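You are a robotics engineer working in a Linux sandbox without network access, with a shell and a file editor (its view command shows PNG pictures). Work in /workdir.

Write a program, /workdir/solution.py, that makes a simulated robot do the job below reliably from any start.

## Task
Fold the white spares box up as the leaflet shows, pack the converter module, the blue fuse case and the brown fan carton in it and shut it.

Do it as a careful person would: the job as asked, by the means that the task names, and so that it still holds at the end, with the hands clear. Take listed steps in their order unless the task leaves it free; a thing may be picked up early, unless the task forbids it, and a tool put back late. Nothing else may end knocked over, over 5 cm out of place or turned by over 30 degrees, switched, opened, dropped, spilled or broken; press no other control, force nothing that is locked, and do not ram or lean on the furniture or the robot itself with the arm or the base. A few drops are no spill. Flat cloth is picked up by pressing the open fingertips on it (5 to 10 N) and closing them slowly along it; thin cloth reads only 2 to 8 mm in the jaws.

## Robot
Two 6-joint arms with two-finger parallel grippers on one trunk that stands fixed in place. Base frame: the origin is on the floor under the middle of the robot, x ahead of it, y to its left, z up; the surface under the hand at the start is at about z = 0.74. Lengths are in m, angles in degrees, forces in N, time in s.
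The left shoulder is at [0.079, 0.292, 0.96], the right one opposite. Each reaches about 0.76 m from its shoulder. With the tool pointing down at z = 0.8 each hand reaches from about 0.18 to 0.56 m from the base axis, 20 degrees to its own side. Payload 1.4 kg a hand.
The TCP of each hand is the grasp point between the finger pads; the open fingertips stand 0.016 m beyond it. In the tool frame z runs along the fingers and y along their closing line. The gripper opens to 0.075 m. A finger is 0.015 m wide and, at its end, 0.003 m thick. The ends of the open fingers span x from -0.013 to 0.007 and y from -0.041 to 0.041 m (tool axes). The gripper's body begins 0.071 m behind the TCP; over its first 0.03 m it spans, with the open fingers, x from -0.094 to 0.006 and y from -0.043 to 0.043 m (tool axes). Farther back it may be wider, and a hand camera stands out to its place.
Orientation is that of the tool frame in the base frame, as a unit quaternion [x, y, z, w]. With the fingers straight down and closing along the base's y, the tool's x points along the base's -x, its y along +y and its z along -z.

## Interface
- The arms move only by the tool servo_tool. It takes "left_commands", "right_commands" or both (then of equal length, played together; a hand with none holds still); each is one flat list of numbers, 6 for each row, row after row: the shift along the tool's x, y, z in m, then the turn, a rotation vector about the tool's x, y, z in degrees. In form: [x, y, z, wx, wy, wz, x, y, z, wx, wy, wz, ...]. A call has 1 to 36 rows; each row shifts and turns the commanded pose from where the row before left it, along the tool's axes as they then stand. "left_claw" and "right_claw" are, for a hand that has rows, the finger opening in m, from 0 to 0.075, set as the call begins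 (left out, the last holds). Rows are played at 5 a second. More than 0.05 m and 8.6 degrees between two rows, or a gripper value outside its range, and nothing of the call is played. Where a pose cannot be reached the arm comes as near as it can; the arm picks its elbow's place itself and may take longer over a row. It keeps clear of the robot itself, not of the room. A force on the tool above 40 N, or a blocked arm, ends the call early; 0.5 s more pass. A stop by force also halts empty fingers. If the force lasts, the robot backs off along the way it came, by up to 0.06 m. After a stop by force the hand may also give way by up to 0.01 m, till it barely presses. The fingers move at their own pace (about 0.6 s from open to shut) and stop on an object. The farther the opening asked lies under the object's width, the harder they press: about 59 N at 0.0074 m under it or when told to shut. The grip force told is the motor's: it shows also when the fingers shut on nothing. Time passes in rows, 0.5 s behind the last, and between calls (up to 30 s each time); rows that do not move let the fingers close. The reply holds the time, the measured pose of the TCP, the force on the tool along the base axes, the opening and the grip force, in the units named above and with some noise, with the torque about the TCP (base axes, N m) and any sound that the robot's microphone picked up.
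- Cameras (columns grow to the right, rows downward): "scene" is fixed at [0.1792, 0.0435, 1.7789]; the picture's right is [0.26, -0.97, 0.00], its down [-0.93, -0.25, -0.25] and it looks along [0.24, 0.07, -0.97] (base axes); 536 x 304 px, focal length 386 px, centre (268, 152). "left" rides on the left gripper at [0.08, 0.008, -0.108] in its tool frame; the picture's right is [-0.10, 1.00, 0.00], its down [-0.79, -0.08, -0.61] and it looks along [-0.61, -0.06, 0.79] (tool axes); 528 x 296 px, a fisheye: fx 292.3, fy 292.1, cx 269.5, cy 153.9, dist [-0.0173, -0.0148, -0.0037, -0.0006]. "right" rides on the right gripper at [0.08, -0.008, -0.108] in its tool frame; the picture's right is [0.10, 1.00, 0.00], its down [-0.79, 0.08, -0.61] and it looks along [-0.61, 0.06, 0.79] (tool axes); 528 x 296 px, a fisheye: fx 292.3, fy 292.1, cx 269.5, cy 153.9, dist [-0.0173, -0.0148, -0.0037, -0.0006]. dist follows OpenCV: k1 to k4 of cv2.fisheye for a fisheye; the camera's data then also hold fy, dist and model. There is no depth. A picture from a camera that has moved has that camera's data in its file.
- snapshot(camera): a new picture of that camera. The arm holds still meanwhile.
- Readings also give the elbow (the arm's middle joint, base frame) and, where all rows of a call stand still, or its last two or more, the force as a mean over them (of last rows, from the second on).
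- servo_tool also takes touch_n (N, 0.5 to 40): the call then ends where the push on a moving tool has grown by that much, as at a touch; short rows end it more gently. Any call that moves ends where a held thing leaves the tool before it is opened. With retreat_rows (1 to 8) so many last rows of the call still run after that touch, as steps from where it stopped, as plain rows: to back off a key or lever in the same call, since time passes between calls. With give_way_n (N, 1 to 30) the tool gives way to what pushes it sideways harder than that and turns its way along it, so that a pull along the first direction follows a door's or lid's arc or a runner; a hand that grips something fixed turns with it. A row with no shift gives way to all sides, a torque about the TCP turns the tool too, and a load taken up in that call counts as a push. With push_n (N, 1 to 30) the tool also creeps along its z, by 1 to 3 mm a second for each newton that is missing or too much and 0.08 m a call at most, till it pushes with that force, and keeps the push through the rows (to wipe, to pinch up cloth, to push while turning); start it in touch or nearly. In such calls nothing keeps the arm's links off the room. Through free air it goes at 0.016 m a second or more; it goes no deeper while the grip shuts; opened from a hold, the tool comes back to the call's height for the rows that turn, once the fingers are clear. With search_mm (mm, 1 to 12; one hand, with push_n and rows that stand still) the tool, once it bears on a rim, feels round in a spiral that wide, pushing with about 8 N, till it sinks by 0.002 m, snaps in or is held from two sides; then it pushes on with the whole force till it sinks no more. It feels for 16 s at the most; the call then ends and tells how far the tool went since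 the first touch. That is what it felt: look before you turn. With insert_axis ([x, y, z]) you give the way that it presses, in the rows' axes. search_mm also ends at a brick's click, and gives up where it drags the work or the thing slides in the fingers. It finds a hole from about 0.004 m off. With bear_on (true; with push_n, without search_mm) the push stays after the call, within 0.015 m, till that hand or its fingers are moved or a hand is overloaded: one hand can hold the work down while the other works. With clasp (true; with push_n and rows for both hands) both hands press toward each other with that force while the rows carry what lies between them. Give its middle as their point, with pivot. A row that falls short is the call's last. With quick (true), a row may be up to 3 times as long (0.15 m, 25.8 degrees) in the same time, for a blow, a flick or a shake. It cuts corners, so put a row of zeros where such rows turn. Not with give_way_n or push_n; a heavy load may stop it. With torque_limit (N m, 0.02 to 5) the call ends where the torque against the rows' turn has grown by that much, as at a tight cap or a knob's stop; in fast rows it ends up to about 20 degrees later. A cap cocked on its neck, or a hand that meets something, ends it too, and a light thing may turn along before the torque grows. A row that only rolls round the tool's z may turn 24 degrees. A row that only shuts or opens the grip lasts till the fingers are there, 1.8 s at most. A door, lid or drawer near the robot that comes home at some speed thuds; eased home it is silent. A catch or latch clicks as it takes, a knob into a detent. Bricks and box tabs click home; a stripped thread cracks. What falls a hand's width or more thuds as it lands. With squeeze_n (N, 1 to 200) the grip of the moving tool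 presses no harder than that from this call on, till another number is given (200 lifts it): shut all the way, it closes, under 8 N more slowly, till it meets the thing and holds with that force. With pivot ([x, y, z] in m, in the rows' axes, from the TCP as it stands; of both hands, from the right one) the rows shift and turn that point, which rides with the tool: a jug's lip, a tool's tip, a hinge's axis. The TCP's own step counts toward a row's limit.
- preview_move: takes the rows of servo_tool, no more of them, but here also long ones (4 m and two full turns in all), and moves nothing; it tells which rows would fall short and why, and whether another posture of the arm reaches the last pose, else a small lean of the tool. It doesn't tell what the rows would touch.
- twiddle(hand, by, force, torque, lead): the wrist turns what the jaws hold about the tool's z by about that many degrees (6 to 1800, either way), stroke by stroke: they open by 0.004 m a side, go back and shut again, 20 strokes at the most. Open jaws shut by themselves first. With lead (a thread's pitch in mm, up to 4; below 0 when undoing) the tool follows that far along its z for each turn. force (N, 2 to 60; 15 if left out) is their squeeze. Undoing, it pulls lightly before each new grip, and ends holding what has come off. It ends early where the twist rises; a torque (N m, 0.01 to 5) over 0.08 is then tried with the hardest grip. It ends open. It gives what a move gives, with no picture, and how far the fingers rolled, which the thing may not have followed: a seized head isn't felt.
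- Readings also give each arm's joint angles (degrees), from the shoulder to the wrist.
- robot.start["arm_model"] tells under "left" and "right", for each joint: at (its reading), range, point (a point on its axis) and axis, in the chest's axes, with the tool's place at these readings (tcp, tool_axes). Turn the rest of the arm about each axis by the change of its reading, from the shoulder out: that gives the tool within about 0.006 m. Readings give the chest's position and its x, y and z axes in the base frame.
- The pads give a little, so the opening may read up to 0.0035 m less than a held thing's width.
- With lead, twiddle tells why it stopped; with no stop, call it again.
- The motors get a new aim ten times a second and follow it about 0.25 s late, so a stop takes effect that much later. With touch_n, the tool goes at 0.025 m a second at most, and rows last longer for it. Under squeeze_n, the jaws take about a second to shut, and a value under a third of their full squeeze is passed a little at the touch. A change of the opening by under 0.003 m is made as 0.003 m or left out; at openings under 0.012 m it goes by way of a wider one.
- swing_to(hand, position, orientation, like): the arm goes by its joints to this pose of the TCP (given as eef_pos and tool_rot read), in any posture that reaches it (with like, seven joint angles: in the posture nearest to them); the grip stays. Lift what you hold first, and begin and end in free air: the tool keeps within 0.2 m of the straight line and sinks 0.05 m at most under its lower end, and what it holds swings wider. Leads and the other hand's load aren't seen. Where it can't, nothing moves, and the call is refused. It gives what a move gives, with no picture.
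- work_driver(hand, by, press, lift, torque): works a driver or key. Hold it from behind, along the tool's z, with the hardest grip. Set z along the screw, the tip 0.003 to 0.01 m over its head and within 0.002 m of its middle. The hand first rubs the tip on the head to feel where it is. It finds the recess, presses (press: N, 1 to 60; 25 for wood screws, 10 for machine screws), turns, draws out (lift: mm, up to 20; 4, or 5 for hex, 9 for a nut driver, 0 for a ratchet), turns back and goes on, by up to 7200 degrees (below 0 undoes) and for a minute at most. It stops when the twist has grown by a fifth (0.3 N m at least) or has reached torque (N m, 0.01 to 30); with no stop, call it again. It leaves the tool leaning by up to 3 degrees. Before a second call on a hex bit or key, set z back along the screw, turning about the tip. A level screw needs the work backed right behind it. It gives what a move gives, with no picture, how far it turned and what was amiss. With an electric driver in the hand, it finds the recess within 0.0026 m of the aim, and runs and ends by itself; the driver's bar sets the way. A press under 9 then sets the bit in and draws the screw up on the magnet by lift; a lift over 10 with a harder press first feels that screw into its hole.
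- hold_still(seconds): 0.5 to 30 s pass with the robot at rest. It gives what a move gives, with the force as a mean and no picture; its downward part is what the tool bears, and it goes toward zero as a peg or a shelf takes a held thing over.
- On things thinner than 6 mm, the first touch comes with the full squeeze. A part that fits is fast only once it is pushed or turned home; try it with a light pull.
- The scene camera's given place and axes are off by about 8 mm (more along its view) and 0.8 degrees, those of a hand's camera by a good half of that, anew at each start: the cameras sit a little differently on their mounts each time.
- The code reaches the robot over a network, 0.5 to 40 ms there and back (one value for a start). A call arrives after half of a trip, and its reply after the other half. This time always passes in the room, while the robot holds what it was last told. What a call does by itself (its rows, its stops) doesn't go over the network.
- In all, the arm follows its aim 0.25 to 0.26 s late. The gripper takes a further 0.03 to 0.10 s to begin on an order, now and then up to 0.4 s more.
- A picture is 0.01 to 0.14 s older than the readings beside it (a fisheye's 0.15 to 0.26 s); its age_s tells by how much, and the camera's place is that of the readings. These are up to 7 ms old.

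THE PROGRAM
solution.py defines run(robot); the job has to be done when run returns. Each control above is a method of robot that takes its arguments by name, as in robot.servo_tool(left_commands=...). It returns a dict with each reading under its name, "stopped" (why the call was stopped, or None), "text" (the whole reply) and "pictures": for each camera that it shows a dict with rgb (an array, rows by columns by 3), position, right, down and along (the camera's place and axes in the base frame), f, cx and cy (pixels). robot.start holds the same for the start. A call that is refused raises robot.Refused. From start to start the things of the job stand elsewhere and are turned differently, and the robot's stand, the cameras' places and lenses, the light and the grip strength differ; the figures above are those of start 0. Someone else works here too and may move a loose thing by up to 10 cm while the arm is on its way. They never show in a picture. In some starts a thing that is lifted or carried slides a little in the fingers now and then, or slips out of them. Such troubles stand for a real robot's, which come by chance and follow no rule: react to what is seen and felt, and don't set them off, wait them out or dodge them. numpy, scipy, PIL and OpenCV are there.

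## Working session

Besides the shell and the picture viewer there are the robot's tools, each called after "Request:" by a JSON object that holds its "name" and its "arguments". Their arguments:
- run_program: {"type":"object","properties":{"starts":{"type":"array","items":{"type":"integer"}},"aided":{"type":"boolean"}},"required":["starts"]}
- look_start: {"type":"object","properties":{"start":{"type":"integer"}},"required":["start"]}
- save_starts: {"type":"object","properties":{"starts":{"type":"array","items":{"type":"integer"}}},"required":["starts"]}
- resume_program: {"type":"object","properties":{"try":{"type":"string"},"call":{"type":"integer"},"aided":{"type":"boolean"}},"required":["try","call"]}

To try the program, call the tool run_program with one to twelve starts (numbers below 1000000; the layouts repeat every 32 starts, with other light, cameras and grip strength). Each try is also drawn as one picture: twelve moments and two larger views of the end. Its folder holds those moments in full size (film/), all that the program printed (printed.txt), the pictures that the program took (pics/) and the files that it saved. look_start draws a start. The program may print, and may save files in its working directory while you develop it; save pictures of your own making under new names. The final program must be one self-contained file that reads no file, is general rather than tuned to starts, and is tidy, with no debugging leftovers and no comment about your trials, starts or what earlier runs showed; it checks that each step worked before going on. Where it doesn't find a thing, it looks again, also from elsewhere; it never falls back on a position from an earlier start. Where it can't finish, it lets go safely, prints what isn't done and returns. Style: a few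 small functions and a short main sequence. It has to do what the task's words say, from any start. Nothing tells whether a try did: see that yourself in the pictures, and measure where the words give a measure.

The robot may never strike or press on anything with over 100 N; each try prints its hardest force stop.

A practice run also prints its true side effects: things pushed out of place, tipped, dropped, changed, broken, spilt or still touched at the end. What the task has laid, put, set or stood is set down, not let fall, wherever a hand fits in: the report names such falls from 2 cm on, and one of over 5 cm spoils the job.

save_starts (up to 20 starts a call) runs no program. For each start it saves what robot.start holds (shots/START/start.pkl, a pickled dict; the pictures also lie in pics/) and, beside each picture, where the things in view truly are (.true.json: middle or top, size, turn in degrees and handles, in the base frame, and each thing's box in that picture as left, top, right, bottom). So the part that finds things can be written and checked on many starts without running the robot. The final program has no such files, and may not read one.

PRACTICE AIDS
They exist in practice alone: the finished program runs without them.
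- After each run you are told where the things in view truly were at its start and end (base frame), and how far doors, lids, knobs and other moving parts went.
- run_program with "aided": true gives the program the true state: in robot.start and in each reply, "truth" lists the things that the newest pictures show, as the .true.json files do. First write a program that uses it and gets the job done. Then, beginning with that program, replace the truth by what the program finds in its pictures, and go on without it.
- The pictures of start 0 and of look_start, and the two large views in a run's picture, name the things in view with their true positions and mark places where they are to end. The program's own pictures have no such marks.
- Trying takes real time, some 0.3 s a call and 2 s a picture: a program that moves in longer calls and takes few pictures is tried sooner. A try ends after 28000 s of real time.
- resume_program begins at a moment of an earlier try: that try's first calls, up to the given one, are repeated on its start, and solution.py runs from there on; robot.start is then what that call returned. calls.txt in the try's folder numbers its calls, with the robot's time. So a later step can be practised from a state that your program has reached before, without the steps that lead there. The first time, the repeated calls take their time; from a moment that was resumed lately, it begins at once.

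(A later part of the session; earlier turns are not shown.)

```bash
cd /workdir; cat src/b_box.py src/bb_table.py; cat dev/lib.py
```

```text
# ---------------------------------------------------------------- the box and how it is seen

def blank():
    """Each panel's parent and outline on the flat blank: anticlockwise, the crease first."""
    def band(y0, half0, y1, half1):
        return np.sign(y1 - y0) * np.array([(-half0, 0), (half0, 0), (half1, 0), (-half1, 0)]) + \
            np.outer([y0, y0, y1, y1], [0, 1])

    def mirrored(outline, sx, sy=1):
        outline = np.array(outline) * (sx, sy)
        return outline if sx * sy > 0 else np.roll(outline[::-1], 2, axis=0)

    side = [(101.5, 78.2), (101.5, -78.2), (155, -78.2), (155, 78.2)]
    ear = [(105, 78.2), (153, 78.2), (153, 118.7), (143, 138.8), (105, 138.8)]
    wing = [(97, 282.8), (97, 141), (108.4, 144.5), (121, 155), (131.8, 170.3), (142.6, 190.5), (142.6, 265)]
    panels = {'floor': (None, band(-81.5, 101.5, 81.5, 101.5)),
              'front': ('floor', band(-81.5, 102.7, -134.5, 102.7)),
              'top': ('front', band(-134.5, 99.2, -141.3, 99)),
              'inner': ('top', band(-141.3, 99, -193.3, 96.1)),
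              'back': ('floor', band(81.5, 101.7, 134.7, 101.7)),
              'lid': ('back', band(134.7, 98, 287.5, 98)),
              'flap': ('lid', band(287.5, 93.3, 334.2, 81))}
    for sx, s in ((1, '+'), (-1, '-')):
        panels['side' + s] = ('floor', mirrored(side, sx))
        panels['front ear' + s] = ('side' + s, mirrored(ear, sx, -1))
        panels['back ear' + s] = ('side' + s, mirrored(ear, sx))
        panels['wing' + s] = ('lid', mirrored(wing, sx))
    return panels


PANELS = blank()
NAMES = list(PANELS)
LOCKED = 89.5   # the angle of the creases that the front wall's tabs hold


def depth_in(outline, points):
    """How far points lie inside a convex anticlockwise outline."""
    inward = unit(np.roll(outline, -1, axis=0) - outline)[:, ::-1] * (-1, 1)
    return (points[..., :2] @ inward.T - (outline * inward).sum(1)).min(axis=-1)


def rim_points():
    """Points round both faces of all panels: place, outward direction, face (1: upper), own panel,
    and the panel across a crease or -1."""
    rows = []
    for k, (_, outline) in enumerate(PANELS.values()):
        for a, b in zip(outline, np.roll(outline, -1, axis=0)):
            count, along = int(np.linalg.norm(b - a) / 5), unit(b - a)
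            rows += [(*(a + (b - a) * (i + 0.5) / count), CARD / 2, along[1], -along[0], 0, face, k)
                     for i in range(count) for face in (1, -1)]
    rows = np.array(rows)
    points, outward, face, owner = rows[:, :3], rows[:, 3:6], rows[:, 6], rows[:, 7].astype(int)
    across = np.full(len(rows), -1)
    for k, (_, outline) in enumerate(PANELS.values()):
        across[depth_in(outline, points + outward) > 0] = k
    points[(points[:, 1] < -193) & (np.abs(np.abs(points[:, 0]) - 55.5) < 17.5), 1] -= 2.9   # the tabs
    points += np.where(across[:, None] < 0, np.outer(face, Z), outward) * CARD / 2
    return points, outward, face, owner, across


RIM, OUTWARD, FACE, OWNER, ACROSS = rim_points()


def folded(angles):
    """Each panel's pose, from the flat blank to the box frame."""
    poses = {'floor': np.eye(4)}
    for name in NAMES[1:]:
        parent, (a, b, *_) = PANELS[name]
        poses[name] = poses[parent] @ turn_about(np.r_[a, CARD / 2], np.r_[unit(b - a), 0], angles[name])
    return np.array(list(poses.values()))


def carried(poses, owner, points):
    return np.einsum('nij,nj->ni', poses[owner, :3, :3], points) + poses[owner, :3, 3]


class Edges:
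    """The edges of white card that a camera should see against something darker or a brown cut edge."""

    def __init__(self, picture, frame, angles, leave_out=()):
        poses = frame @ folded(angles)
        eye = picture.camera[:3, 3]
        points = carried(poses, OWNER, RIM)
        ray = unit(points - eye)
        outward = np.einsum('nij,nj->ni', poses[OWNER, :3, :3], OUTWARD)
        facing = -FACE * (ray * poses[OWNER, :3, 2]).sum(1)
        covered, backed = np.full((2, len(RIM)), -np.inf)
        for k, T in enumerate(poses):
            start, way = apply(inv(T), eye), (points - eye) @ T[:3, :3]
            t = (CARD / 2 - start[2]) / (way[:, 2] + 1e-9)
            depth = depth_in(PANELS[NAMES[k]][1], start + way * t[:, None])
            depth[(OWNER == k) | (ACROSS == k) | (t < 0)] = -np.inf
            covered = np.where(t < 0.995, np.maximum(covered, depth), covered)
            backed = np.where(t < 0.995, backed, np.maximum(backed, depth))
        cut = ACROSS < 0
        fold = ~cut & (FACE * (ray * poses[ACROSS, :3, 2]).sum(1) > 0.03)
        clear = (cut | fold) & (facing > 0.15) & (backed < -3.5)
        beside_cut = cut & ((ray * outward).sum(1) < -0.35) & ((facing > 0) | (backed > 0))
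        keep = (clear | beside_cut) & (covered < -3.5) & ~np.isin(OWNER, leave_out)
        keep &= picture.shows(picture.project(points))
        self.owner, self.local, self.outward, self.clear = OWNER[keep], RIM[keep], OUTWARD[keep], clear[keep]
        self.darkward = np.where(beside_cut[:, None], np.outer(-FACE, Z), OUTWARD)[keep]
        self.lit = ((FACE * poses[OWNER, 2, 2] > 0.4) | (beside_cut & (facing <= 0)))[keep]

    def points(self, frame, angles, out=0.0):
        return carried(frame @ folded(angles), self.owner, self.local + out * self.outward)

    def find(self, picture, frame, angles, reach):
        """Per edge point: whether a white edge is found within reach (pixels), where, its normal,
        and whether one is bound to show there: the face is lit and nothing dark is in the way."""
        poses = frame @ folded(angles)
        at, beside = (picture.project(carried(poses, self.owner, self.local + d))
                      for d in (0, np.cross(Z, self.outward)))
        normal = unit(beside - at)[:, ::-1] * (1, -1)
        beyond = picture.project(carried(poses, self.owner, self.local + self.darkward))
        normal *= np.sign(((beyond - at) * normal).sum(1))[:, None]
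        steps = np.arange(-reach - 2.5, reach + 2.6, 0.5)
        pixels = at[:, None] + normal[:, None] * steps[:, None]
        r, _, b = picture.colours(pixels)
        paleness = b / (r + 1e-3)
        drop = b[:, 3:-7] - b[:, 7:-3]
        inner, outer = np.s_[:, 1:-9], np.s_[:, 9:-1]
        good = (paleness[inner] > 0.62) & (b[inner] > 0.25) & (drop > 0.07) & picture.shows(pixels)[outer]
        good &= (paleness[inner] > paleness[outer] + 0.12) | (b[outer] < 0.55 * b[inner])
        score = good * np.minimum(drop, 0.2 + drop / 10) * np.exp(-0.5 * (steps[5:-5] / reach) ** 2)
        rows, best = np.arange(len(at)), score.argmax(1)
        near = np.abs(np.arange(drop.shape[1]) - best[:, None]) <= 3
        weight = near * np.maximum(drop - drop[rows, best, None] / 2, 1e-6)
        shift = (weight * steps[5:-5]).sum(1) / weight.sum(1)
        return good[rows, best], at + normal * shift[:, None], normal, self.lit & (r[:, len(steps) // 2] > 0.4)


def search_place(picture, frame, angles, reach, swing, step, leave_out=()):
    """The pose within reach and swing of the given one where the box's outline fits the picture best."""
    edges = Edges(picture, frame, angles, leave_out)
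    kinds = picture.kinds(2.0)
    pairs = np.array([edges.points(np.eye(4), angles, out * step)[edges.clear][::2] for out in (-0.7, 0.7)])
    line = np.arange(-reach, reach + 1, step)
    shifts = np.array(list(itertools.product(line, line, [0])))
    best = (-np.inf, frame)
    for yaw in np.arange(-swing, swing + 1, step / 2.5):
        turned = frame @ pose([0, 0, 0], rot(Z, yaw))
        pixels = picture.project(apply(turned, pairs) + shifts[:, None, None])
        seen = map_coordinates(kinds, [pixels[..., 1], pixels[..., 0]], order=0)
        score = (np.minimum(seen[:, 0], -seen[:, 1]) + 0.3 * (seen[:, 0] - seen[:, 1])).sum(1)
        best = max(best, (score.max(), pose(shifts[score.argmax()]) @ turned), key=lambda b: b[0])
    return best[1]


def search_angle(picture, frame, angles, name, low, high):
    """The angle of one crease, from low to high, that the picture bears out best; None if its panel doesn't show."""
    def evidence(angle):
        trial = {**angles, name: angle}
        edges = Edges(picture, frame, trial)
        found, _, _, due = edges.find(picture, frame, trial, 2.5)
        own = np.isin(edges.owner, branch(name))
        return found.sum() - 0.6 * (due & ~found).sum() - abs(angle - angles[name]) / 20, found[own].sum(), angle
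    _, count, angle = max(map(evidence, np.arange(low, high + 1, 2.5)))
    return angle if count >= 9 else None


def branch(name):
    """The numbers of a panel and of all that hang on it."""
    return [NAMES.index(name)] + [k for child, (parent, _) in PANELS.items() if parent == name
                                  for k in branch(child)]


def fit_box(picture, frame, angles, reaches, leave_out=(), tilt=1.0):
    """Fit the box's pose and its folded creases to a picture.

    Gives the pose, the angles, the number of edge points that agree and their share of those expected.
    """
    free = [name for name in NAMES[1:] if angles[name] not in (0, LOCKED)]
    spread = np.r_[12, 12, 5 * tilt, tilt, tilt, 4, [4] * len(free)]
    pivot = pose(apply(inv(frame), apply(picture.camera, [0, 0, 200])) * (1, 1, 0))

    def state(v):
        bent = {name: angles[name] + d for name, d in zip(free, v[6:])}
        return frame @ pivot @ from_vector(v) @ inv(pivot), {**angles, **bent}

    def misfit(v):
        off = ((picture.project(edges.points(*state(v))) - seen) * normal).sum(1)[found]
        return np.r_[off / (1 + reach / 5), v / spread]

    v = np.zeros(len(spread))
    for reach in reaches:
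        edges = Edges(picture, *state(v), leave_out)
        found, seen, normal, due = edges.find(picture, *state(v), reach)
        count = found.sum()

        def loss(z):
            rho = np.array([z, np.ones_like(z), np.zeros_like(z)])
            rho[:, :count] = np.log1p(2 * z[:count]) / 2, 1 / (1 + 2 * z[:count]), 0 * z[:count]
            return rho
        v = least_squares(misfit, v, loss=loss, x_scale=spread, max_nfev=5).x
    agree = int((np.abs(misfit(v)[:count]) < 1).sum())
    return *state(v), agree, agree / max(1, (found | due).sum())




# ---------------------------------------------------------------- the table and the parts on it

def grid(xs, ys, z):
    """Points over a level plane, x along the columns."""
    x, y = np.meshgrid(xs, ys)
    return np.dstack([x, y, np.full(x.shape, float(z))])


class Table:
    """Where the table top is free, where its near edge lies and where the leaflet begins."""
    XS, YS = np.arange(100, 900, 5), np.arange(-600, 800, 5)

    def __init__(self, pictures, frame):
        cells = grid(self.XS, self.YS, TABLE)
        wood, card = np.zeros((2, *cells.shape[:2]))
        for picture in pictures:
            r, g, b = picture.colours(picture.project(cells))
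            wood += (b < 0.64 * r) & (b > 0.25 * r) & (np.abs(g - 0.7 * r) < 0.11 * r) & (r > 0.3)
            card += (b > 0.75 * r) & (b > 0.5)
        on_blank = np.any([depth_in(outline, apply(inv(frame), cells)) > -12 for _, outline in PANELS.values()], axis=0)
        top = cv2.morphologyEx(((wood > card) | on_blank).astype(np.uint8), cv2.MORPH_OPEN, np.ones((7, 7)))
        labels = cv2.connectedComponents(top)[1]
        top = (labels == labels[on_blank][0]).astype(np.uint8)
        top = cv2.morphologyEx(top, cv2.MORPH_CLOSE, np.ones((23, 23)), borderValue=0)
        self.inland = 5 * cv2.distanceTransform(top, cv2.DIST_L2, 3)
        rows = top[(self.YS > -200) & (self.YS < 600)]
        self.edge = np.percentile(self.XS[rows.argmax(axis=1)][rows.any(axis=1)], 35)
        leaflet = (card > wood) & ~on_blank & (cells[..., 0] > self.edge + 250) & (np.abs(cells[..., 1] - 300) < 300)
        leaflet = cv2.morphologyEx(leaflet.astype(np.uint8), cv2.MORPH_OPEN, np.ones((13, 9)))
        self.far = cells[leaflet > 0][:, 0].min(initial=900)

    def bears(self, point):
        """Whether a finger can be set on the table at a point."""
        inland = self.inland[np.abs(self.YS - point[1]).argmin(), np.abs(self.XS - point[0]).argmin()]
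        return inland > 20 and self.edge + 20 < point[0] < self.far - 30


class Part:
    """One of the things to pack, known by the look of its top face."""

    def __init__(self, name, size, face, marks, colour):
        self.name, self.size, self.colour, self.pose = name, np.array(size), colour, None
        self.reach, self.symmetry = np.array(face) / 2, 90 if size[0] == size[1] else 180
        canvas = np.ones((400, 400, 3), np.float32)
        for (x, y, length, width, ring), shade in marks:
            centre, half = np.array([200 + 4 * x, 200 + 4 * y], int), np.array([2 * length, 2 * width])
            if ring:
                cv2.circle(canvas, centre, int(half[0]), shade, 6 * ring)
            else:
                cv2.rectangle(canvas, centre - half, centre + half, shade, -1)
        self.canvas = np.log(cv2.GaussianBlur(canvas, (0, 0), 4))

    def template(self, step):
        """Points over the top face, and its colours there."""
        points = grid(*(np.arange(-(r // step), r // step + 1) * step for r in self.reach), self.size[2])
        pixels = (200 + 4 * points).astype(int)
        return points, self.canvas[pixels[..., 1], pixels[..., 0]]

    def find(self, picture, middle, reach):
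        """Look for the part within reach of a place; tells whether it is there."""
        def seen(points):
            return np.log(np.dstack(picture.colours(picture.project(points))) + 0.05)

        def likeness(v):
            return cv2.matchTemplate(seen(apply(on_table(*v), points)), colours, cv2.TM_CCOEFF_NORMED)[0, 0]

        points, colours = self.template(2)
        line = np.arange(-reach - 50, reach + 50, 2)
        area, best = grid(line, line, self.size[2]), (0, None)
        for yaw in range(0, 360, 12):
            places = apply(on_table(*middle[:2], yaw), area)
            there = seen(places)
            scores = cv2.matchTemplate(there, colours, cv2.TM_CCOEFF_NORMED)
            centres = tuple(slice(n // 2, n // 2 + m) for n, m in zip(points.shape, scores.shape))
            scores *= self.colour(*np.moveaxis(np.exp(there), 2, 0))[centres]
            k = np.unravel_index(scores.argmax(), scores.shape)
            best = max(best, (scores[k], [*places[centres][k][:2], yaw]), key=lambda b: b[0])
        if best[0] < 0.4:
            return False
        points, colours = self.template(1)
        fit = minimize(lambda v: -likeness(v), best[1], method='Nelder-Mead', options={
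            'initial_simplex': best[1] + 4 * np.eye(4, 3, -1), 'xatol': 0.2, 'fatol': 0.01})
        if -fit.fun > 0.6:
            x, y, yaw = fit.x
            before = 0 if self.pose is None else place_of(self.pose)[2]
            self.pose = on_table(x, y, yaw - self.symmetry * round((yaw - before) / self.symmetry))
        return -fit.fun > 0.6


def share(mask, size):
    """How much of a square round each cell is set."""
    return cv2.blur(mask.astype(np.float32), (size, size))


def spare_parts():
    white, ink = (1.0, 1.0, 1.05), (0.27, 0.22, 0.2)
    return [Part('converter module', (76, 44, 18), (62, 38),
                 [((0, 0, 70, 46, 0), (0.45, 0.45, 0.4)), ((0, 0, 58, 33, 0), (0.58, 0.58, 0.58)),
                  ((0, 0, 44, 16, 0), white), ((0, 0, 38, 4, 0), (0.65, 0.65, 0.65))],
                 lambda r, g, b: (share((g > 1.3 * r) & (g > 1.3 * b), 45) > 0.01) & (share(b > 0.8 * r, 13) > 0.8)),
            Part('blue fuse case', (70, 45, 19), (68, 43),
                 [((0, 0, 70, 45, 0), (0.18, 0.33, 0.78)), ((0, 0, 54, 22, 0), white),
                  ((0, 0, 48, 5, 0), (0.65, 0.65, 0.65))],
                 lambda r, g, b: share(b > 1.8 * r, 35) > 0.12),
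            Part('brown fan carton', (50, 50, 18), (44, 44),
                 [((0, 0, 52, 52, 0), (0.82, 0.63, 0.41)), ((0, 9.5, 21, 21, 1), ink),
                  ((0, -12.25, 39, 6, 0), (0.55, 0.43, 0.3))],
                 lambda r, g, b: share((b < 0.75 * r) & (g < 0.9 * r) & (r > 0.25), 17) > 0.8)]
import glob,pickle,time,json,sys,os
SRC=os.environ.get('SRC','/workdir/src')
exec(compile(''.join(open(f).read() for f in sorted(glob.glob(SRC+'/[a-z]*_*.py'))),'ALL','exec'))
np.set_printoptions(precision=1,suppress=True,linewidth=220)
KEY=dict(zip('fw wt iw bw lid fl sR efR ebR wR sL efL ebL wL'.split(),NAMES[1:])); ABB={v:k for k,v in KEY.items()}
SHORT={'white spares box left side':'sL','white spares box right side':'sR','white spares box left front ear':'efL','white spares box right front ear':'efR',
'white spares box left back ear':'ebL','white spares box right back ear':'ebR','white spares box front wall':'fw','white spares box wall top':'wt','white spares box inner wall':'iw',
'white spares box back wall':'bw','white spares box lid':'lid','white spares box left lid wing':'wL','white spares box right lid wing':'wR','white spares box lid flap':'fl','white spares box':'box'}
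def draw(p,frame,angles,tag=''):
    im=p.data['rgb'][:,:,::-1].copy(); im[p.free==0]+=np.uint8([40,0,0])*(im[p.free==0]<200); e=Edges(p,frame,angles); f,seen,n,br=e.find(p,frame,angles,2.5)
    for u,k in zip(p.project(e.points(frame,angles)),f): cv2.circle(im,(int(u[0]*16),int(u[1]*16)),16,(255,0,0) if k else (0,0,255),-1,cv2.LINE_AA,4)
    cv2.putText(im,tag,(4,14),0,.5,(0,255,0),1); return im
def sheet(ims,c=3,f='/workdir/v/m.png',size=(528,296)):
    ims=[cv2.resize(i,size) if size else i for i in ims]
    while len(ims)%c: ims.append(ims[0]*0)
    cv2.imwrite(f,np.vstack([np.hstack(ims[i:i+c]) for i in range(0,len(ims),c)]))
def shot_truth(i):
    T={}
    for f in glob.glob('/workdir/shots/%d/pics/*.true.json'%i):
        d=json.load(open(f)); d=d if isinstance(d,list) else d.get('things',d)
        for t in d: T[SHORT.get(t['name'],t['name'])]=t
    return T
def tframe(t): return on_table(t['centre'][0]*1000,t['centre'][1]*1000,t['yaw'])
def load(run):
    L=pickle.load(open(glob.glob('/workdir/runs/%s*/log.pkl'%run)[0],'rb'))
    for p in L['pics']:
        p['data']['rgb']=cv2.imdecode(p['data']['rgb'],1); p['pic']=Picture(p['data'],p['camera'],p.get('white'))
        if p['pose'] is not None:
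            gap=1000*[l for l in L['log'] if l['n']<=p['n'] and 'clock' in l['r']][-1]['r'][p['cam']+'_finger_gap'] if 'gap' not in p else p['gap']
            for side in(1,-1): p['pic'].cover(apply(p['pose'],(FINGER+[0,gap/2,0])*[1,side,1]))
            p['pic'].cover(apply(p['pose'],PALM))
    return L
```

```bash
cd /workdir; cat dev/sm.py dev/lg.py dev/dry.py dev/ed.py; ls runs | tail -12
```

```text
"""sm.py run [first last]: short summary of out.txt"""
import sys,glob,re
a,b=(int(x) for x in sys.argv[2:4]) if len(sys.argv)>3 else (0,1e9)
for f in sorted(glob.glob('/workdir/runs/%s*/out.txt'%sys.argv[1])):
    o=[];last=None;n=0
    for l in open(f):
        l=l.strip(); m=re.match(r'(?:## )?(\d+) ',l)
        if m: n=int(m.group(1))
        if not a<=n<=b: continue
        if l.startswith('##'): w=l.split(); o.append('\n #%s %s %s'%(w[1],w[2],w[3])); last=None
        elif 'STOP' in l:
            why='F40' if 'force on' in l else 'blk' if 'blocked' in l else 'left' if 'held' in l or 'left the' in l else 'reach' if 'reach' in l else l[9:70]
            o.append('%d!%s(%s)'%(n,why,','.join(x for x in re.findall(r"'(\w+):",l) if x not in('go','play','act','wait'))))
        elif 'MISS' in l: o.append('%dMISS'%n)
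        elif ' see ' in l:
            for k,e,t in re.findall(r'(\w+) (-?\d+)/(-?\d+)',l): o.append((k+':' if k!=last else '')+(t if abs(int(e)-int(t))<4 else '%s/%s@%d'%(e,t,n))); last=k
        elif ' slide ' in l: o.append('S')
        elif ' turn ' in l: o.append('T')
        elif ' drag ' in l: o.append('D'+l.split()[2][:2])
        elif l.startswith(('conv','table')): pass
        else: o.append(l[:150])
    print(f.split('/')[-2],' '.join(o))
"""lg.py run first last hand [keys]: fingertips in the believed box frame"""
exec(open('/workdir/dev/lib.py').read())
run,a,b,h=sys.argv[1],int(sys.argv[2]),int(sys.argv[3]),sys.argv[4]; keys=sys.argv[5:]; k=int(h=='r'); nm=('left','right')[k]
for l in pickle.load(open(glob.glob('/workdir/runs/%s*/log.pkl'%run)[0],'rb'))['log']:
    if a<=l['n']<=b and 'clock' in l['r']:
        r=l['r']; g=1000*r[nm+'_finger_gap']; T=inv(l['frame'])@l['poses'][k]; t=apply(T,[[0,g/2,TIP],[0,-g/2,TIP]]); c=apply(inv(l['frame'])@l['cmds'][k],[0,0,0])-apply(inv(l['frame'])@pose(1000*np.array(r[nm+'_eef_pos'])),[0,0,0])
        i=lambda v:' '.join('%d'%round(x) for x in v)
        print(l['n'],[f for f in l['by'] if f not in('call','play','go','<module>','wait','act')][-1][:6],'[%s|%s]'%(i(t[0]),i(t[1])),'g%.0f f%.0f'%(g,r[nm+'_grasp_force']),'z(%s)'%i(T[:2,2]*57.3),'F(%s)'%i(r[nm+'_force']),'lag%.0f'%np.linalg.norm(c),' '.join('%s%.0f'%(x,l['ang'][x]) for x in keys if x in l['ang']),'STOP' if r.get('stopped') else '')
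exec(open('/workdir/dev/mock.py').read())
N=[0]; w=open('/workdir/dev/wrap.py').read(); exec(w[w.index('_slide=slide_box'):w.index('def hook')])
for i,e,f in eval(sys.argv[1]):
    t=time.time(); m,rig=mock(i,e,f); print('==',i)
    m.result=lambda n,a: 85 if 'ear' in n else a if n in('front','back','lid') else 8 if n=='inner' else 55 if a<50 else 95 if 'wing' in n else 83
    try:
        for what,step in STEPS[1:]:
            step(rig); m.w=44 if step is raise_lid else None
    except Trouble as x: print('TROUBLE',x)
    print(m.n,m.r['clock'],time.time()-t)
def sub(f,*pairs):
    f='/workdir/'+f; s=open(f).read()
    for a,b in pairs:
        assert s.count(a)==1,(f,a,s.count(a)); s=s.replace(a,b)
    open(f,'w').write(s)
def cut(f,a,b,new):
    f='/workdir/'+f; s=open(f).read(); assert s.count(a)==1,(a,s.count(a)); i=s.index(a); j=s.index(b,i+1) if b else len(s); open(f,'w').write(s[:i]+new+s[j:])
087_start18
088_start18
089_start18
090_start18
091_start18
092_start18
093_start18
094_start0
094_start22
094_start28
094_start6
094_start7
```

```bash
cd /workdir; python dev/sm.py 094 | cut -c1-1500; python dev/lg.py 094_start28 636 715 r fw wt iw efR efL sR sL
```

```text
094_start0 
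 #29 survey t=65 S S Dco 
 #67 make_room t=123 S sR:11 102!F40(ratchet) 15 20 140!F40(ratchet) 27 32 176!F40(ratchet) 33 195!F40(ratchet) 33 73 246MISS 82 T S sL:16 294!F40(fold_up,ratchet) 28 314!F40(ratchet) 31 35 73 82 
 #382 fold_sides t=771 S ebR:85 efR:84 ebL:84 451!reach(fold_ear) 452!blk() efL:60 84 
 #477 fold_ears t=1082 S S iw:8/4@511 
 #596 crease_top t=1247 
 #640 raise_front t=1309 671!left(follow) 
 #673 roll_over t=1337 
 #682 pinch_home t=1372 
 #690 front_stands=True t=1385 697 HEARD click, click 
 #699 press_roll=True t=1409 
 #701 front_stands=True t=1412 
 #701 fold_front t=1412 S T S S wR:14 762!F40(fold_up,ratchet) 21 780!F40(ratchet) 28 35 75 98 S wL:19 26 32 73 94 fl:19 31 74 90 
 #1028 crease_lid t=2098 bw:26/32@1051 
 #1051 raise_lid t=2164 TROUBLE the converter module can't be picked up
094_start22 
 #28 survey t=57 S T T S T T T T S T T S T S T S T S T S 
 #233 make_room t=406 sR:14 260!F40(ratchet) 24 30 35 317!F40(ratchet) 74 110/83@349 S S sL:15 27 37 73 82 
 #460 fold_sides t=896 S ebR:85 efR:84 ebL:84 526!reach(fold_ear) efL:62 84 547!reach(park,travel) 
 #555 fold_ears t=1208 S S iw:9/4@589 
 #673 crease_top t=1373 
 #715 raise_front t=1432 745!left(follow) 747!left(follow) 
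 #748 roll_over t=1462 749!left(pinch_home) 
 #758 pinch_home t=1498 
 #766 front_stands=True t=1511 773 HEARD click, click 
 #775 press_roll=True t=1535 
 #777 front_stands=True t=1538 
 #777 fold_front t=1538 S T S wR:18 28 36 75 98 S wL:16 31 72 97 S fl:21 31 74 98/90@1068 
 #1068 crease_lid t=2160 bw:28 
 #1089 raise_lid t=2225 TROUBLE the blue fuse case can't be picked up
094_start28 
 #29 survey t=60 S T Dco Dbl Dbr 
 #85 make_room t=151 sR:10 113!F40(ratchet) 18 25 S 158!F40(ratchet) 30 42 74 S 228!blk(overfold) 107/80@238 T S S 105/69@281 sL:18 sR:104/69@298 sL:24 310!F40(fold_up,ratchet) sR:101/69@317 sL:30 sR:97/69@334 sL:34 sR:86/69@352 sL:73 81 
 #377 fold_sides t=747 S S ebR:85 efR:85 ebL:84 efL:84 
 #466 fold_ears t=1016 S S iw:7 
 #589 crease_top t=1184 
 #635 raise_front t=1246 
 #671 roll_over t=1276 
 #680 pinch_home t=1311 
 #684 front_stands=True t=1320 
 #714 press_roll=False t=1390 
 #746 pinch_home t=1450 750MISS 
 #752 front_stands=True t=1464 
 #786 press_roll=False t=1536 
 #826 pinch_home t=1605 830MISS 
 #832 front_stands=True t=1619 
 #862 press_roll=False t=1687 877MISS 
 #904 pinch_home t=1763 908MISS 
 #910 front_stands=True t=1778 
 #937 press_roll=False t=1844 939MISS 
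 #941 front_stands=True t=1853 
 #941 fold_front t=1853 S S S T S 983MISS 985MISS T S S sR:90/64@1030 efR:90/69@1030 ebR:74/83@1030 wR:0/18@1030 1032MISS 1034MISS 1047!blk(ratchet) 1055MISS 1057MISS 1059MISS fw:90/18@1061 iw:90/60@1061 sR:90/64@1061 1078MISS 1080MISS 1082MISS iw:90/60@1084 sR:90/65@1084 wR:21/35@1084 sR:90/65@1101 efR:90/69@1101 wR:73 1126MISS 1128MISS 1130MISS iw:90/60@1132 sR:90/65@1132 ebR:93/83@1132 wR:102/98@1132 S S 1153MISS 1157MISS iw:90/60@1170 sR:90/65@1170 ebR:95/83@1170 wL:35/17@1170 1187MISS sR:90/65@1189 efR:90/69@1189 ebR:98/83@1189 wL:33/25@1189 1191MISS 1195MISS iw:90/60@1210 sR:90/65@1210 ebR:97/83@1210 wL:42/31@1210 1212MISS 1216MISS iw:90/60@1235 sR:90/65@1235 ebR:96/83@1235 wL:72 1237MISS 1241MISS iw:90/60@1265 sR:90/65@1265 ebR:99/83@1265 wL:93 1267MISS 1271MISS 1286MISS 1288MISS fw:90/19@1290 wt:90/51@1290 iw:90/60@1290 sR:90/65@1290 efR:90/70@1290 1306MISS 1308MISS fw:90/20@1310 wt:90/51@1310 iw:90/60@1310 sR:90/65@1310 efR:90/70@1310 1312MISS 1316MISS 1331MISS 1333MISS fw:90/20@1335 wt:90/51@1335 iw:90/60@1335 sR:90/65@1335 efR:90/70@1335 sL:90/80@1335 1337MISS 1341MISS 1356MISS 1358MISS 1360MISS iw:90/60@1362 fl:84/75@1362 sR:90/65@1362 sL:90/80@1362 
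 #1362 crease_lid t=2761 1366MISS 1371MISS fw:90/17@1391 wt:90/51@1391 iw:90/60@1391 bw:21/35@1391 sR:90/65@1391 efR:90/70@1391 sL:90/79@1391 
 #1391 raise_lid t=2843 1406MISS 1408MISS 1412MISS 1420MISS 1422MISS 1426MISS 1474MISS 1476MISS 1493MISS 1495MISS TROUBLE the converter module doesn't get to its place in the box
094_start6 
 #29 survey t=62 S T S T S S Dbr Dco 
 #116 make_room t=204 sR:9 11 162!F40(ratchet) 19 182!F40(ratchet) 27 31 219!F40(ratchet) 32 240!F40(ratchet) 32 260!F40(ratchet) 32 285!F40(ratchet) 43 75 325!blk(overfold) 114/79@335 S T S S 130/65@388 sL:10/15@388 sR:132/65@404 sL:18/22@404 sR:131/65@421 sL:29 sR:132/65@438 sL:40 sR:133/65@457 sL:74 sR:133/65@482 sL:82 
 #482 fold_sides t=972 S S 500MISS 502MISS 504MISS TROUBLE the box is not to be seen
094_start7 
 #28 survey t=58 S T S T S Dco Dbr Dbl 
 #109 make_room t=201 119!F40(fold_up,ratchet) sR:13 21 29 176!F40(ratchet) 36 S 72 110/84@238 S T S sL:18 32 36 73 82 
 #361 fold_sides t=713 S ebR:84 efR:84 ebL:84 efL:84 
 #441 fold_ears t=975 S S iw:7 
 #562 crease_top t=1142 
 #607 raise_front t=1205 633!left(follow) 636!blk(follow) 638!blk(follow) 
 #640 roll_over t=1238 
 #649 pinch_home t=1274 
 #657 front_stands=True t=1287 665 HEARD click, click 
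 #667 press_roll=True t=1312 
 #669 front_stands=True t=1315 
 #669 fold_front t=1315 S T S wR:20 30 36 70 97 S S T S T S T S T S T S T S T S T S T S T S T S T S T S T S T S T S T S T S T S T S T S T S S
636 settle [-4 -122 87|-5 -194 67] g75 f0 z(20 14) F(-2 -2 0) lag2 fw53 wt48 iw10 efR85 efL84 sR79 sL80 
637 settle [-2 -120 86|-3 -192 67] g75 f0 z(20 14) F(-3 0 0) lag2 fw53 wt48 iw10 efR85 efL84 sR79 sL80 
638 settle [-3 -119 86|-2 -192 67] g75 f0 z(20 14) F(0 1 0) lag3 fw53 wt48 iw10 efR85 efL84 sR79 sL80 
639 settle [-4 -120 83|-4 -193 64] g75 f0 z(20 14) F(0 1 0) lag1 fw53 wt48 iw10 efR85 efL84 sR79 sL80 
640 settle [-4 -120 84|-4 -193 65] g75 f0 z(20 14) F(1 0 0) lag1 fw53 wt48 iw10 efR85 efL84 sR79 sL80 
641 follow [-5 -113 86|-4 -185 67] g75 f0 z(20 14) F(-3 -4 1) lag3 fw53 wt48 iw10 efR85 efL84 sR79 sL80 
642 follow [-4 -103 85|-4 -176 65] g75 f0 z(20 14) F(-2 -2 0) lag3 fw54 wt51 iw10 efR85 efL84 sR79 sL80 
643 follow [-4 -95 85|-4 -167 65] g75 f0 z(20 14) F(-2 -2 1) lag3 fw58 wt53 iw10 efR85 efL84 sR79 sL80 
644 follow [-4 -88 84|-4 -160 65] g75 f0 z(19 14) F(-2 -4 1) lag3 fw62 wt55 iw10 efR85 efL84 sR79 sL80 
645 follow [-4 -81 84|-4 -153 65] g75 f0 z(20 14) F(-3 -3 -1) lag4 fw66 wt56 iw10 efR85 efL84 sR79 sL80 
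646 follow [-3 -73 83|-3 -145 64] g75 f0 z(20 13) F(-2 -3 1) lag4 fw70 wt57 iw10 efR85 efL85 sR79 sL80 
647 follow [-4 -72 83|-4 -145 64] g75 f0 z(20 14) F(-1 0 0) lag5 fw70 wt57 iw10 efR85 efL85 sR79 sL80 
648 follow [-3 -66 83|-4 -138 63] g75 f0 z(20 14) F(-2 -3 0) lag6 fw72 wt60 iw10 efR85 efL85 sR79 sL80 
649 follow [-2 -56 82|-2 -128 62] g75 f0 z(19 14) F(-1 -2 0) lag5 fw75 wt61 iw11 efR86 efL86 sR79 sL80 
650 follow [-2 -56 82|-2 -128 62] g75 f0 z(20 14) F(0 -1 1) lag5 fw75 wt62 iw11 efR86 efL86 sR79 sL80 
651 follow [-3 -54 78|-3 -126 59] g75 f0 z(20 14) F(-1 -2 2) lag7 fw75 wt65 iw12 efR86 efL86 sR79 sL80 
652 follow [-3 -50 76|-3 -122 55] g75 f0 z(20 15) F(-1 0 2) lag10 fw78 wt65 iw12 efR90 efL89 sR79 sL80 
653 follow [-3 -49 75|-3 -121 54] g75 f0 z(20 15) F(-1 -2 2) lag13 fw79 wt65 iw13 efR91 efL90 sR79 sL80 
654 follow [-2 -46 70|-2 -114 51] g71 f0 z(20 15) F(0 -2 2) lag19 fw81 wt66 iw14 efR96 efL95 sR80 sL80 
655 follow [-2 -43 66|-1 -107 50] g66 f0 z(20 14) F(1 0 2) lag27 fw84 wt67 iw16 efR101 efL99 sR81 sL81 
656 follow [-1 -44 66|-1 -108 49] g66 f1 z(20 14) F(0 0 4) lag33 fw84 wt67 iw16 efR101 efL99 sR81 sL81 
657 follow [-1 -43 61|-1 -101 46] g60 f1 z(20 13) F(-4 -3 5) lag41 fw85 wt68 iw18 efR104 efL102 sR82 sL82 
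658 follow [-1 -41 55|0 -94 42] g54 f1 z(21 13) F(-1 -1 4) lag50 fw88 wt72 iw19 efR109 efL107 sR85 sL85 
659 follow [-1 -45 48|-1 -98 36] g54 f2 z(20 12) F(2 3 5) lag51 fw84 wt83 iw20 efR104 efL101 sR90 sL90 
660 follow [-1 -45 47|-1 -98 35] g55 f2 z(20 12) F(1 4 6) lag54 fw84 wt84 iw20 efR103 efL101 sR90 sL90 
661 follow [-2 -50 45|-2 -98 35] g49 f2 z(20 11) F(0 2 5) lag57 fw80 wt88 iw21 efR96 efL93 sR91 sL91 
662 follow [-2 -53 43|-2 -97 35] g44 f5 z(20 10) F(0 0 6) lag61 fw80 wt84 iw29 efR94 efL91 sR91 sL91 
663 follow [-2 -53 42|-2 -97 34] g44 f4 z(20 10) F(0 0 7) lag64 fw81 wt84 iw30 efR93 efL90 sR91 sL90 
664 follow [-3 -53 42|-3 -96 34] g44 f4 z(20 9) F(-2 -1 9) lag68 fw81 wt83 iw30 efR92 efL89 sR91 sL90 
665 follow [-2 -56 40|-2 -95 33] g39 f4 z(20 9) F(0 2 10) lag72 fw82 wt78 iw41 efR91 efL89 sR91 sL90 
666 follow [-8 -65 8|-8 -100 4] g35 f1 z(19 6) F(1 2 4) lag53 fw89 wt97 iw63 efR90 efL90 sR90 sL90 
667 follow [-7 -66 10|-7 -101 6] g35 f2 z(19 6) F(3 5 0) lag42 fw89 wt97 iw63 efR90 efL90 sR90 sL90 
668 follow [-7 -66 10|-7 -101 7] g35 f1 z(19 6) F(3 6 -2) lag33 fw89 wt97 iw63 efR90 efL90 sR90 sL90 
669 follow [-8 -68 13|-8 -91 12] g23 f6 z(19 3) F(2 6 -2) lag31 fw89 wt96 iw65 efR90 efL90 sR90 sL90 
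670 follow [-8 -69 14|-8 -91 13] g23 f6 z(19 3) F(0 1 -4) lag28 fw89 wt95 iw65 efR90 efL90 sR90 sL90 
671 follow [-8 -69 14|-8 -91 13] g23 f6 z(19 2) F(-1 1 -3) lag27 fw89 wt95 iw65 efR90 efL90 sR90 sL90 
672 pinch_ [-9 -69 14|-10 -87 13] g18 f29 z(18 0) F(0 -1 6) lag27 fw89 wt82 iw84 efR90 efL90 sR89 sL89 
673 pinch_ [-9 -69 14|-10 -87 13] g18 f28 z(18 0) F(-2 -1 5) lag27 fw89 wt82 iw85 efR90 efL90 sR89 sL89 
674 pinch_ [-10 -70 12|-10 -87 12] g17 f24 z(17 1) F(2 1 12) lag60 fw89 wt81 iw86 efR90 efL90 sR89 sL89 
675 pinch_ [-11 -77 12|-11 -86 12] g10 f27 z(17 0) F(1 1 11) lag58 fw90 wt70 iw109 efR90 efL90 sR88 sL88 
676 pinch_ [-12 -77 9|-12 -86 9] g9 f27 z(17 0) F(0 1 17) lag91 fw90 wt70 iw110 efR90 efL90 sR88 sL88 
677 pinch_ [-12 -78 9|-12 -87 9] g9 f28 z(17 0) F(1 0 18) lag90 fw90 wt71 iw109 efR90 efL90 sR88 sL88 
678 pinch_ [-9 -78 14|-9 -87 14] g9 f28 z(18 0) F(-1 -2 0) lag4 fw90 wt71 iw109 efR90 efL90 sR88 sL88 
679 pinch_ [-7 -61 16|-7 -96 16] g36 f0 z(18 0) F(0 1 0) lag3 fw90 wt70 iw109 efR90 efL90 sR88 sL88 
680 lift [-5 -58 109|-5 -94 109] g36 f0 z(18 1) F(-4 -5 -1) lag4 fw90 wt70 iw109 efR90 efL90 sR88 sL88 
681 travel [-93 -623 249|-139 -682 250] g75 f0 z(0 -1) F(2 0 0) lag2 fw90 wt70 iw109 efR90 efL90 sR88 sL88 
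682 lift [-93 -623 249|-139 -682 250] g75 f0 z(0 -1) F(0 0 0) lag2 fw90 wt70 iw108 efR90 efL90 sR88 sL88 
683 travel [-93 -623 249|-139 -682 250] g75 f0 z(0 -1) F(1 0 0) lag2 fw90 wt70 iw108 efR90 efL90 sR88 sL88 
685 travel [-91 -625 236|-137 -684 236] g75 f0 z(-1 1) F(0 0 0) lag2 fw90 wt70 iw108 efR90 efL90 sR88 sL88 
687 press_ [-90 -622 242|-136 -681 242] g75 f0 z(0 0) F(0 -1 0) lag2 fw90 wt70 iw108 efR90 efL90 sR88 sL88 
688 settle [-90 -622 242|-136 -681 242] g75 f0 z(0 0) F(0 -1 0) lag2 fw90 wt70 iw108 efR90 efL90 sR88 sL88 
689 settle [-90 -622 242|-136 -681 242] g75 f0 z(0 0) F(1 -1 -1) lag2 fw90 wt70 iw108 efR90 efL90 sR88 sL88 
690 press_ [-90 -622 242|-136 -681 242] g75 f0 z(0 0) F(1 1 0) lag2 fw90 wt70 iw108 efR90 efL90 sR88 sL88 
691 press_ [-90 -622 242|-136 -681 242] g75 f0 z(0 0) F(0 -1 0) lag2 fw90 wt70 iw108 efR90 efL90 sR88 sL88 
692 press_ [-90 -622 242|-136 -681 242] g75 f0 z(0 0) F(0 0 0) lag2 fw90 wt70 iw107 efR90 efL90 sR88 sL88 
693 lift [-90 -622 242|-136 -681 242] g75 f0 z(0 0) F(1 0 0) lag2 fw90 wt70 iw107 efR90 efL90 sR88 sL88 
694 travel [-90 -622 242|-136 -681 242] g75 f0 z(0 0) F(0 0 -1) lag2 fw90 wt70 iw107 efR90 efL90 sR88 sL88 
696 press_ [-92 -622 241|-138 -681 241] g75 f0 z(0 0) F(1 0 1) lag2 fw90 wt70 iw107 efR90 efL90 sR88 sL88 
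697 settle [-92 -622 241|-138 -681 241] g75 f0 z(0 0) F(0 0 0) lag2 fw90 wt70 iw107 efR90 efL90 sR88 sL88 
698 settle [-92 -622 241|-138 -681 241] g75 f0 z(0 0) F(1 1 0) lag2 fw90 wt70 iw107 efR90 efL90 sR88 sL88 
699 settle [-92 -622 241|-138 -681 241] g75 f0 z(0 0) F(0 0 1) lag2 fw90 wt70 iw107 efR90 efL90 sR88 sL88 
700 settle [-92 -622 241|-138 -681 241] g75 f0 z(0 0) F(1 0 0) lag1 fw90 wt70 iw107 efR90 efL90 sR88 sL88 
701 settle [-92 -622 241|-138 -681 241] g75 f0 z(0 0) F(-1 0 0) lag2 fw90 wt70 iw107 efR90 efL90 sR88 sL88 
702 press_ [-92 -622 241|-138 -681 241] g75 f0 z(0 0) F(0 1 1) lag1 fw90 wt70 iw107 efR90 efL90 sR88 sL88 
703 press_ [-92 -622 241|-138 -681 241] g75 f0 z(0 0) F(0 0 1) lag2 fw90 wt70 iw107 efR90 efL90 sR88 sL88 
704 press_ [-92 -622 241|-138 -681 241] g75 f0 z(0 0) F(0 0 1) lag2 fw90 wt70 iw106 efR90 efL90 sR88 sL88 
705 lift [-93 -622 241|-139 -681 241] g75 f0 z(0 0) F(1 0 0) lag1 fw90 wt70 iw106 efR90 efL90 sR88 sL88 
706 travel [-93 -622 241|-139 -681 241] g75 f0 z(0 0) F(1 0 0) lag1 fw90 wt70 iw106 efR90 efL90 sR88 sL88 
708 press_ [-91 -622 241|-137 -682 241] g75 f0 z(0 0) F(0 -1 0) lag1 fw90 wt70 iw106 efR90 efL90 sR88 sL88 
709 settle [-91 -622 241|-137 -682 241] g75 f0 z(0 0) F(1 0 0) lag1 fw90 wt70 iw106 efR90 efL90 sR88 sL88 
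710 settle [-91 -622 241|-137 -682 241] g75 f0 z(0 0) F(1 0 0) lag1 fw90 wt70 iw106 efR90 efL90 sR88 sL88 
711 press_ [-91 -622 241|-137 -682 241] g75 f0 z(0 0) F(0 0 1) lag1 fw90 wt70 iw106 efR90 efL90 sR88 sL88 
712 press_ [-91 -622 241|-137 -682 241] g75 f0 z(0 0) F(0 0 0) lag1 fw90 wt71 iw106 efR90 efL90 sR88 sL88 
713 press_ [-91 -622 241|-137 -682 241] g75 f0 z(0 0) F(0 1 0) lag1 fw90 wt71 iw105 efR90 efL90 sR88 sL88 
714 lift [-91 -622 241|-137 -681 241] g75 f0 z(0 0) F(0 -1 -1) lag1 fw90 wt70 iw106 efR90 efL90 sR88 sL88 
715 travel [-91 -622 241|-137 -681 241] g75 f0 z(0 0) F(0 0 0) lag1 fw90 wt70 iw106 efR90 efL90 sR88 sL88 
```

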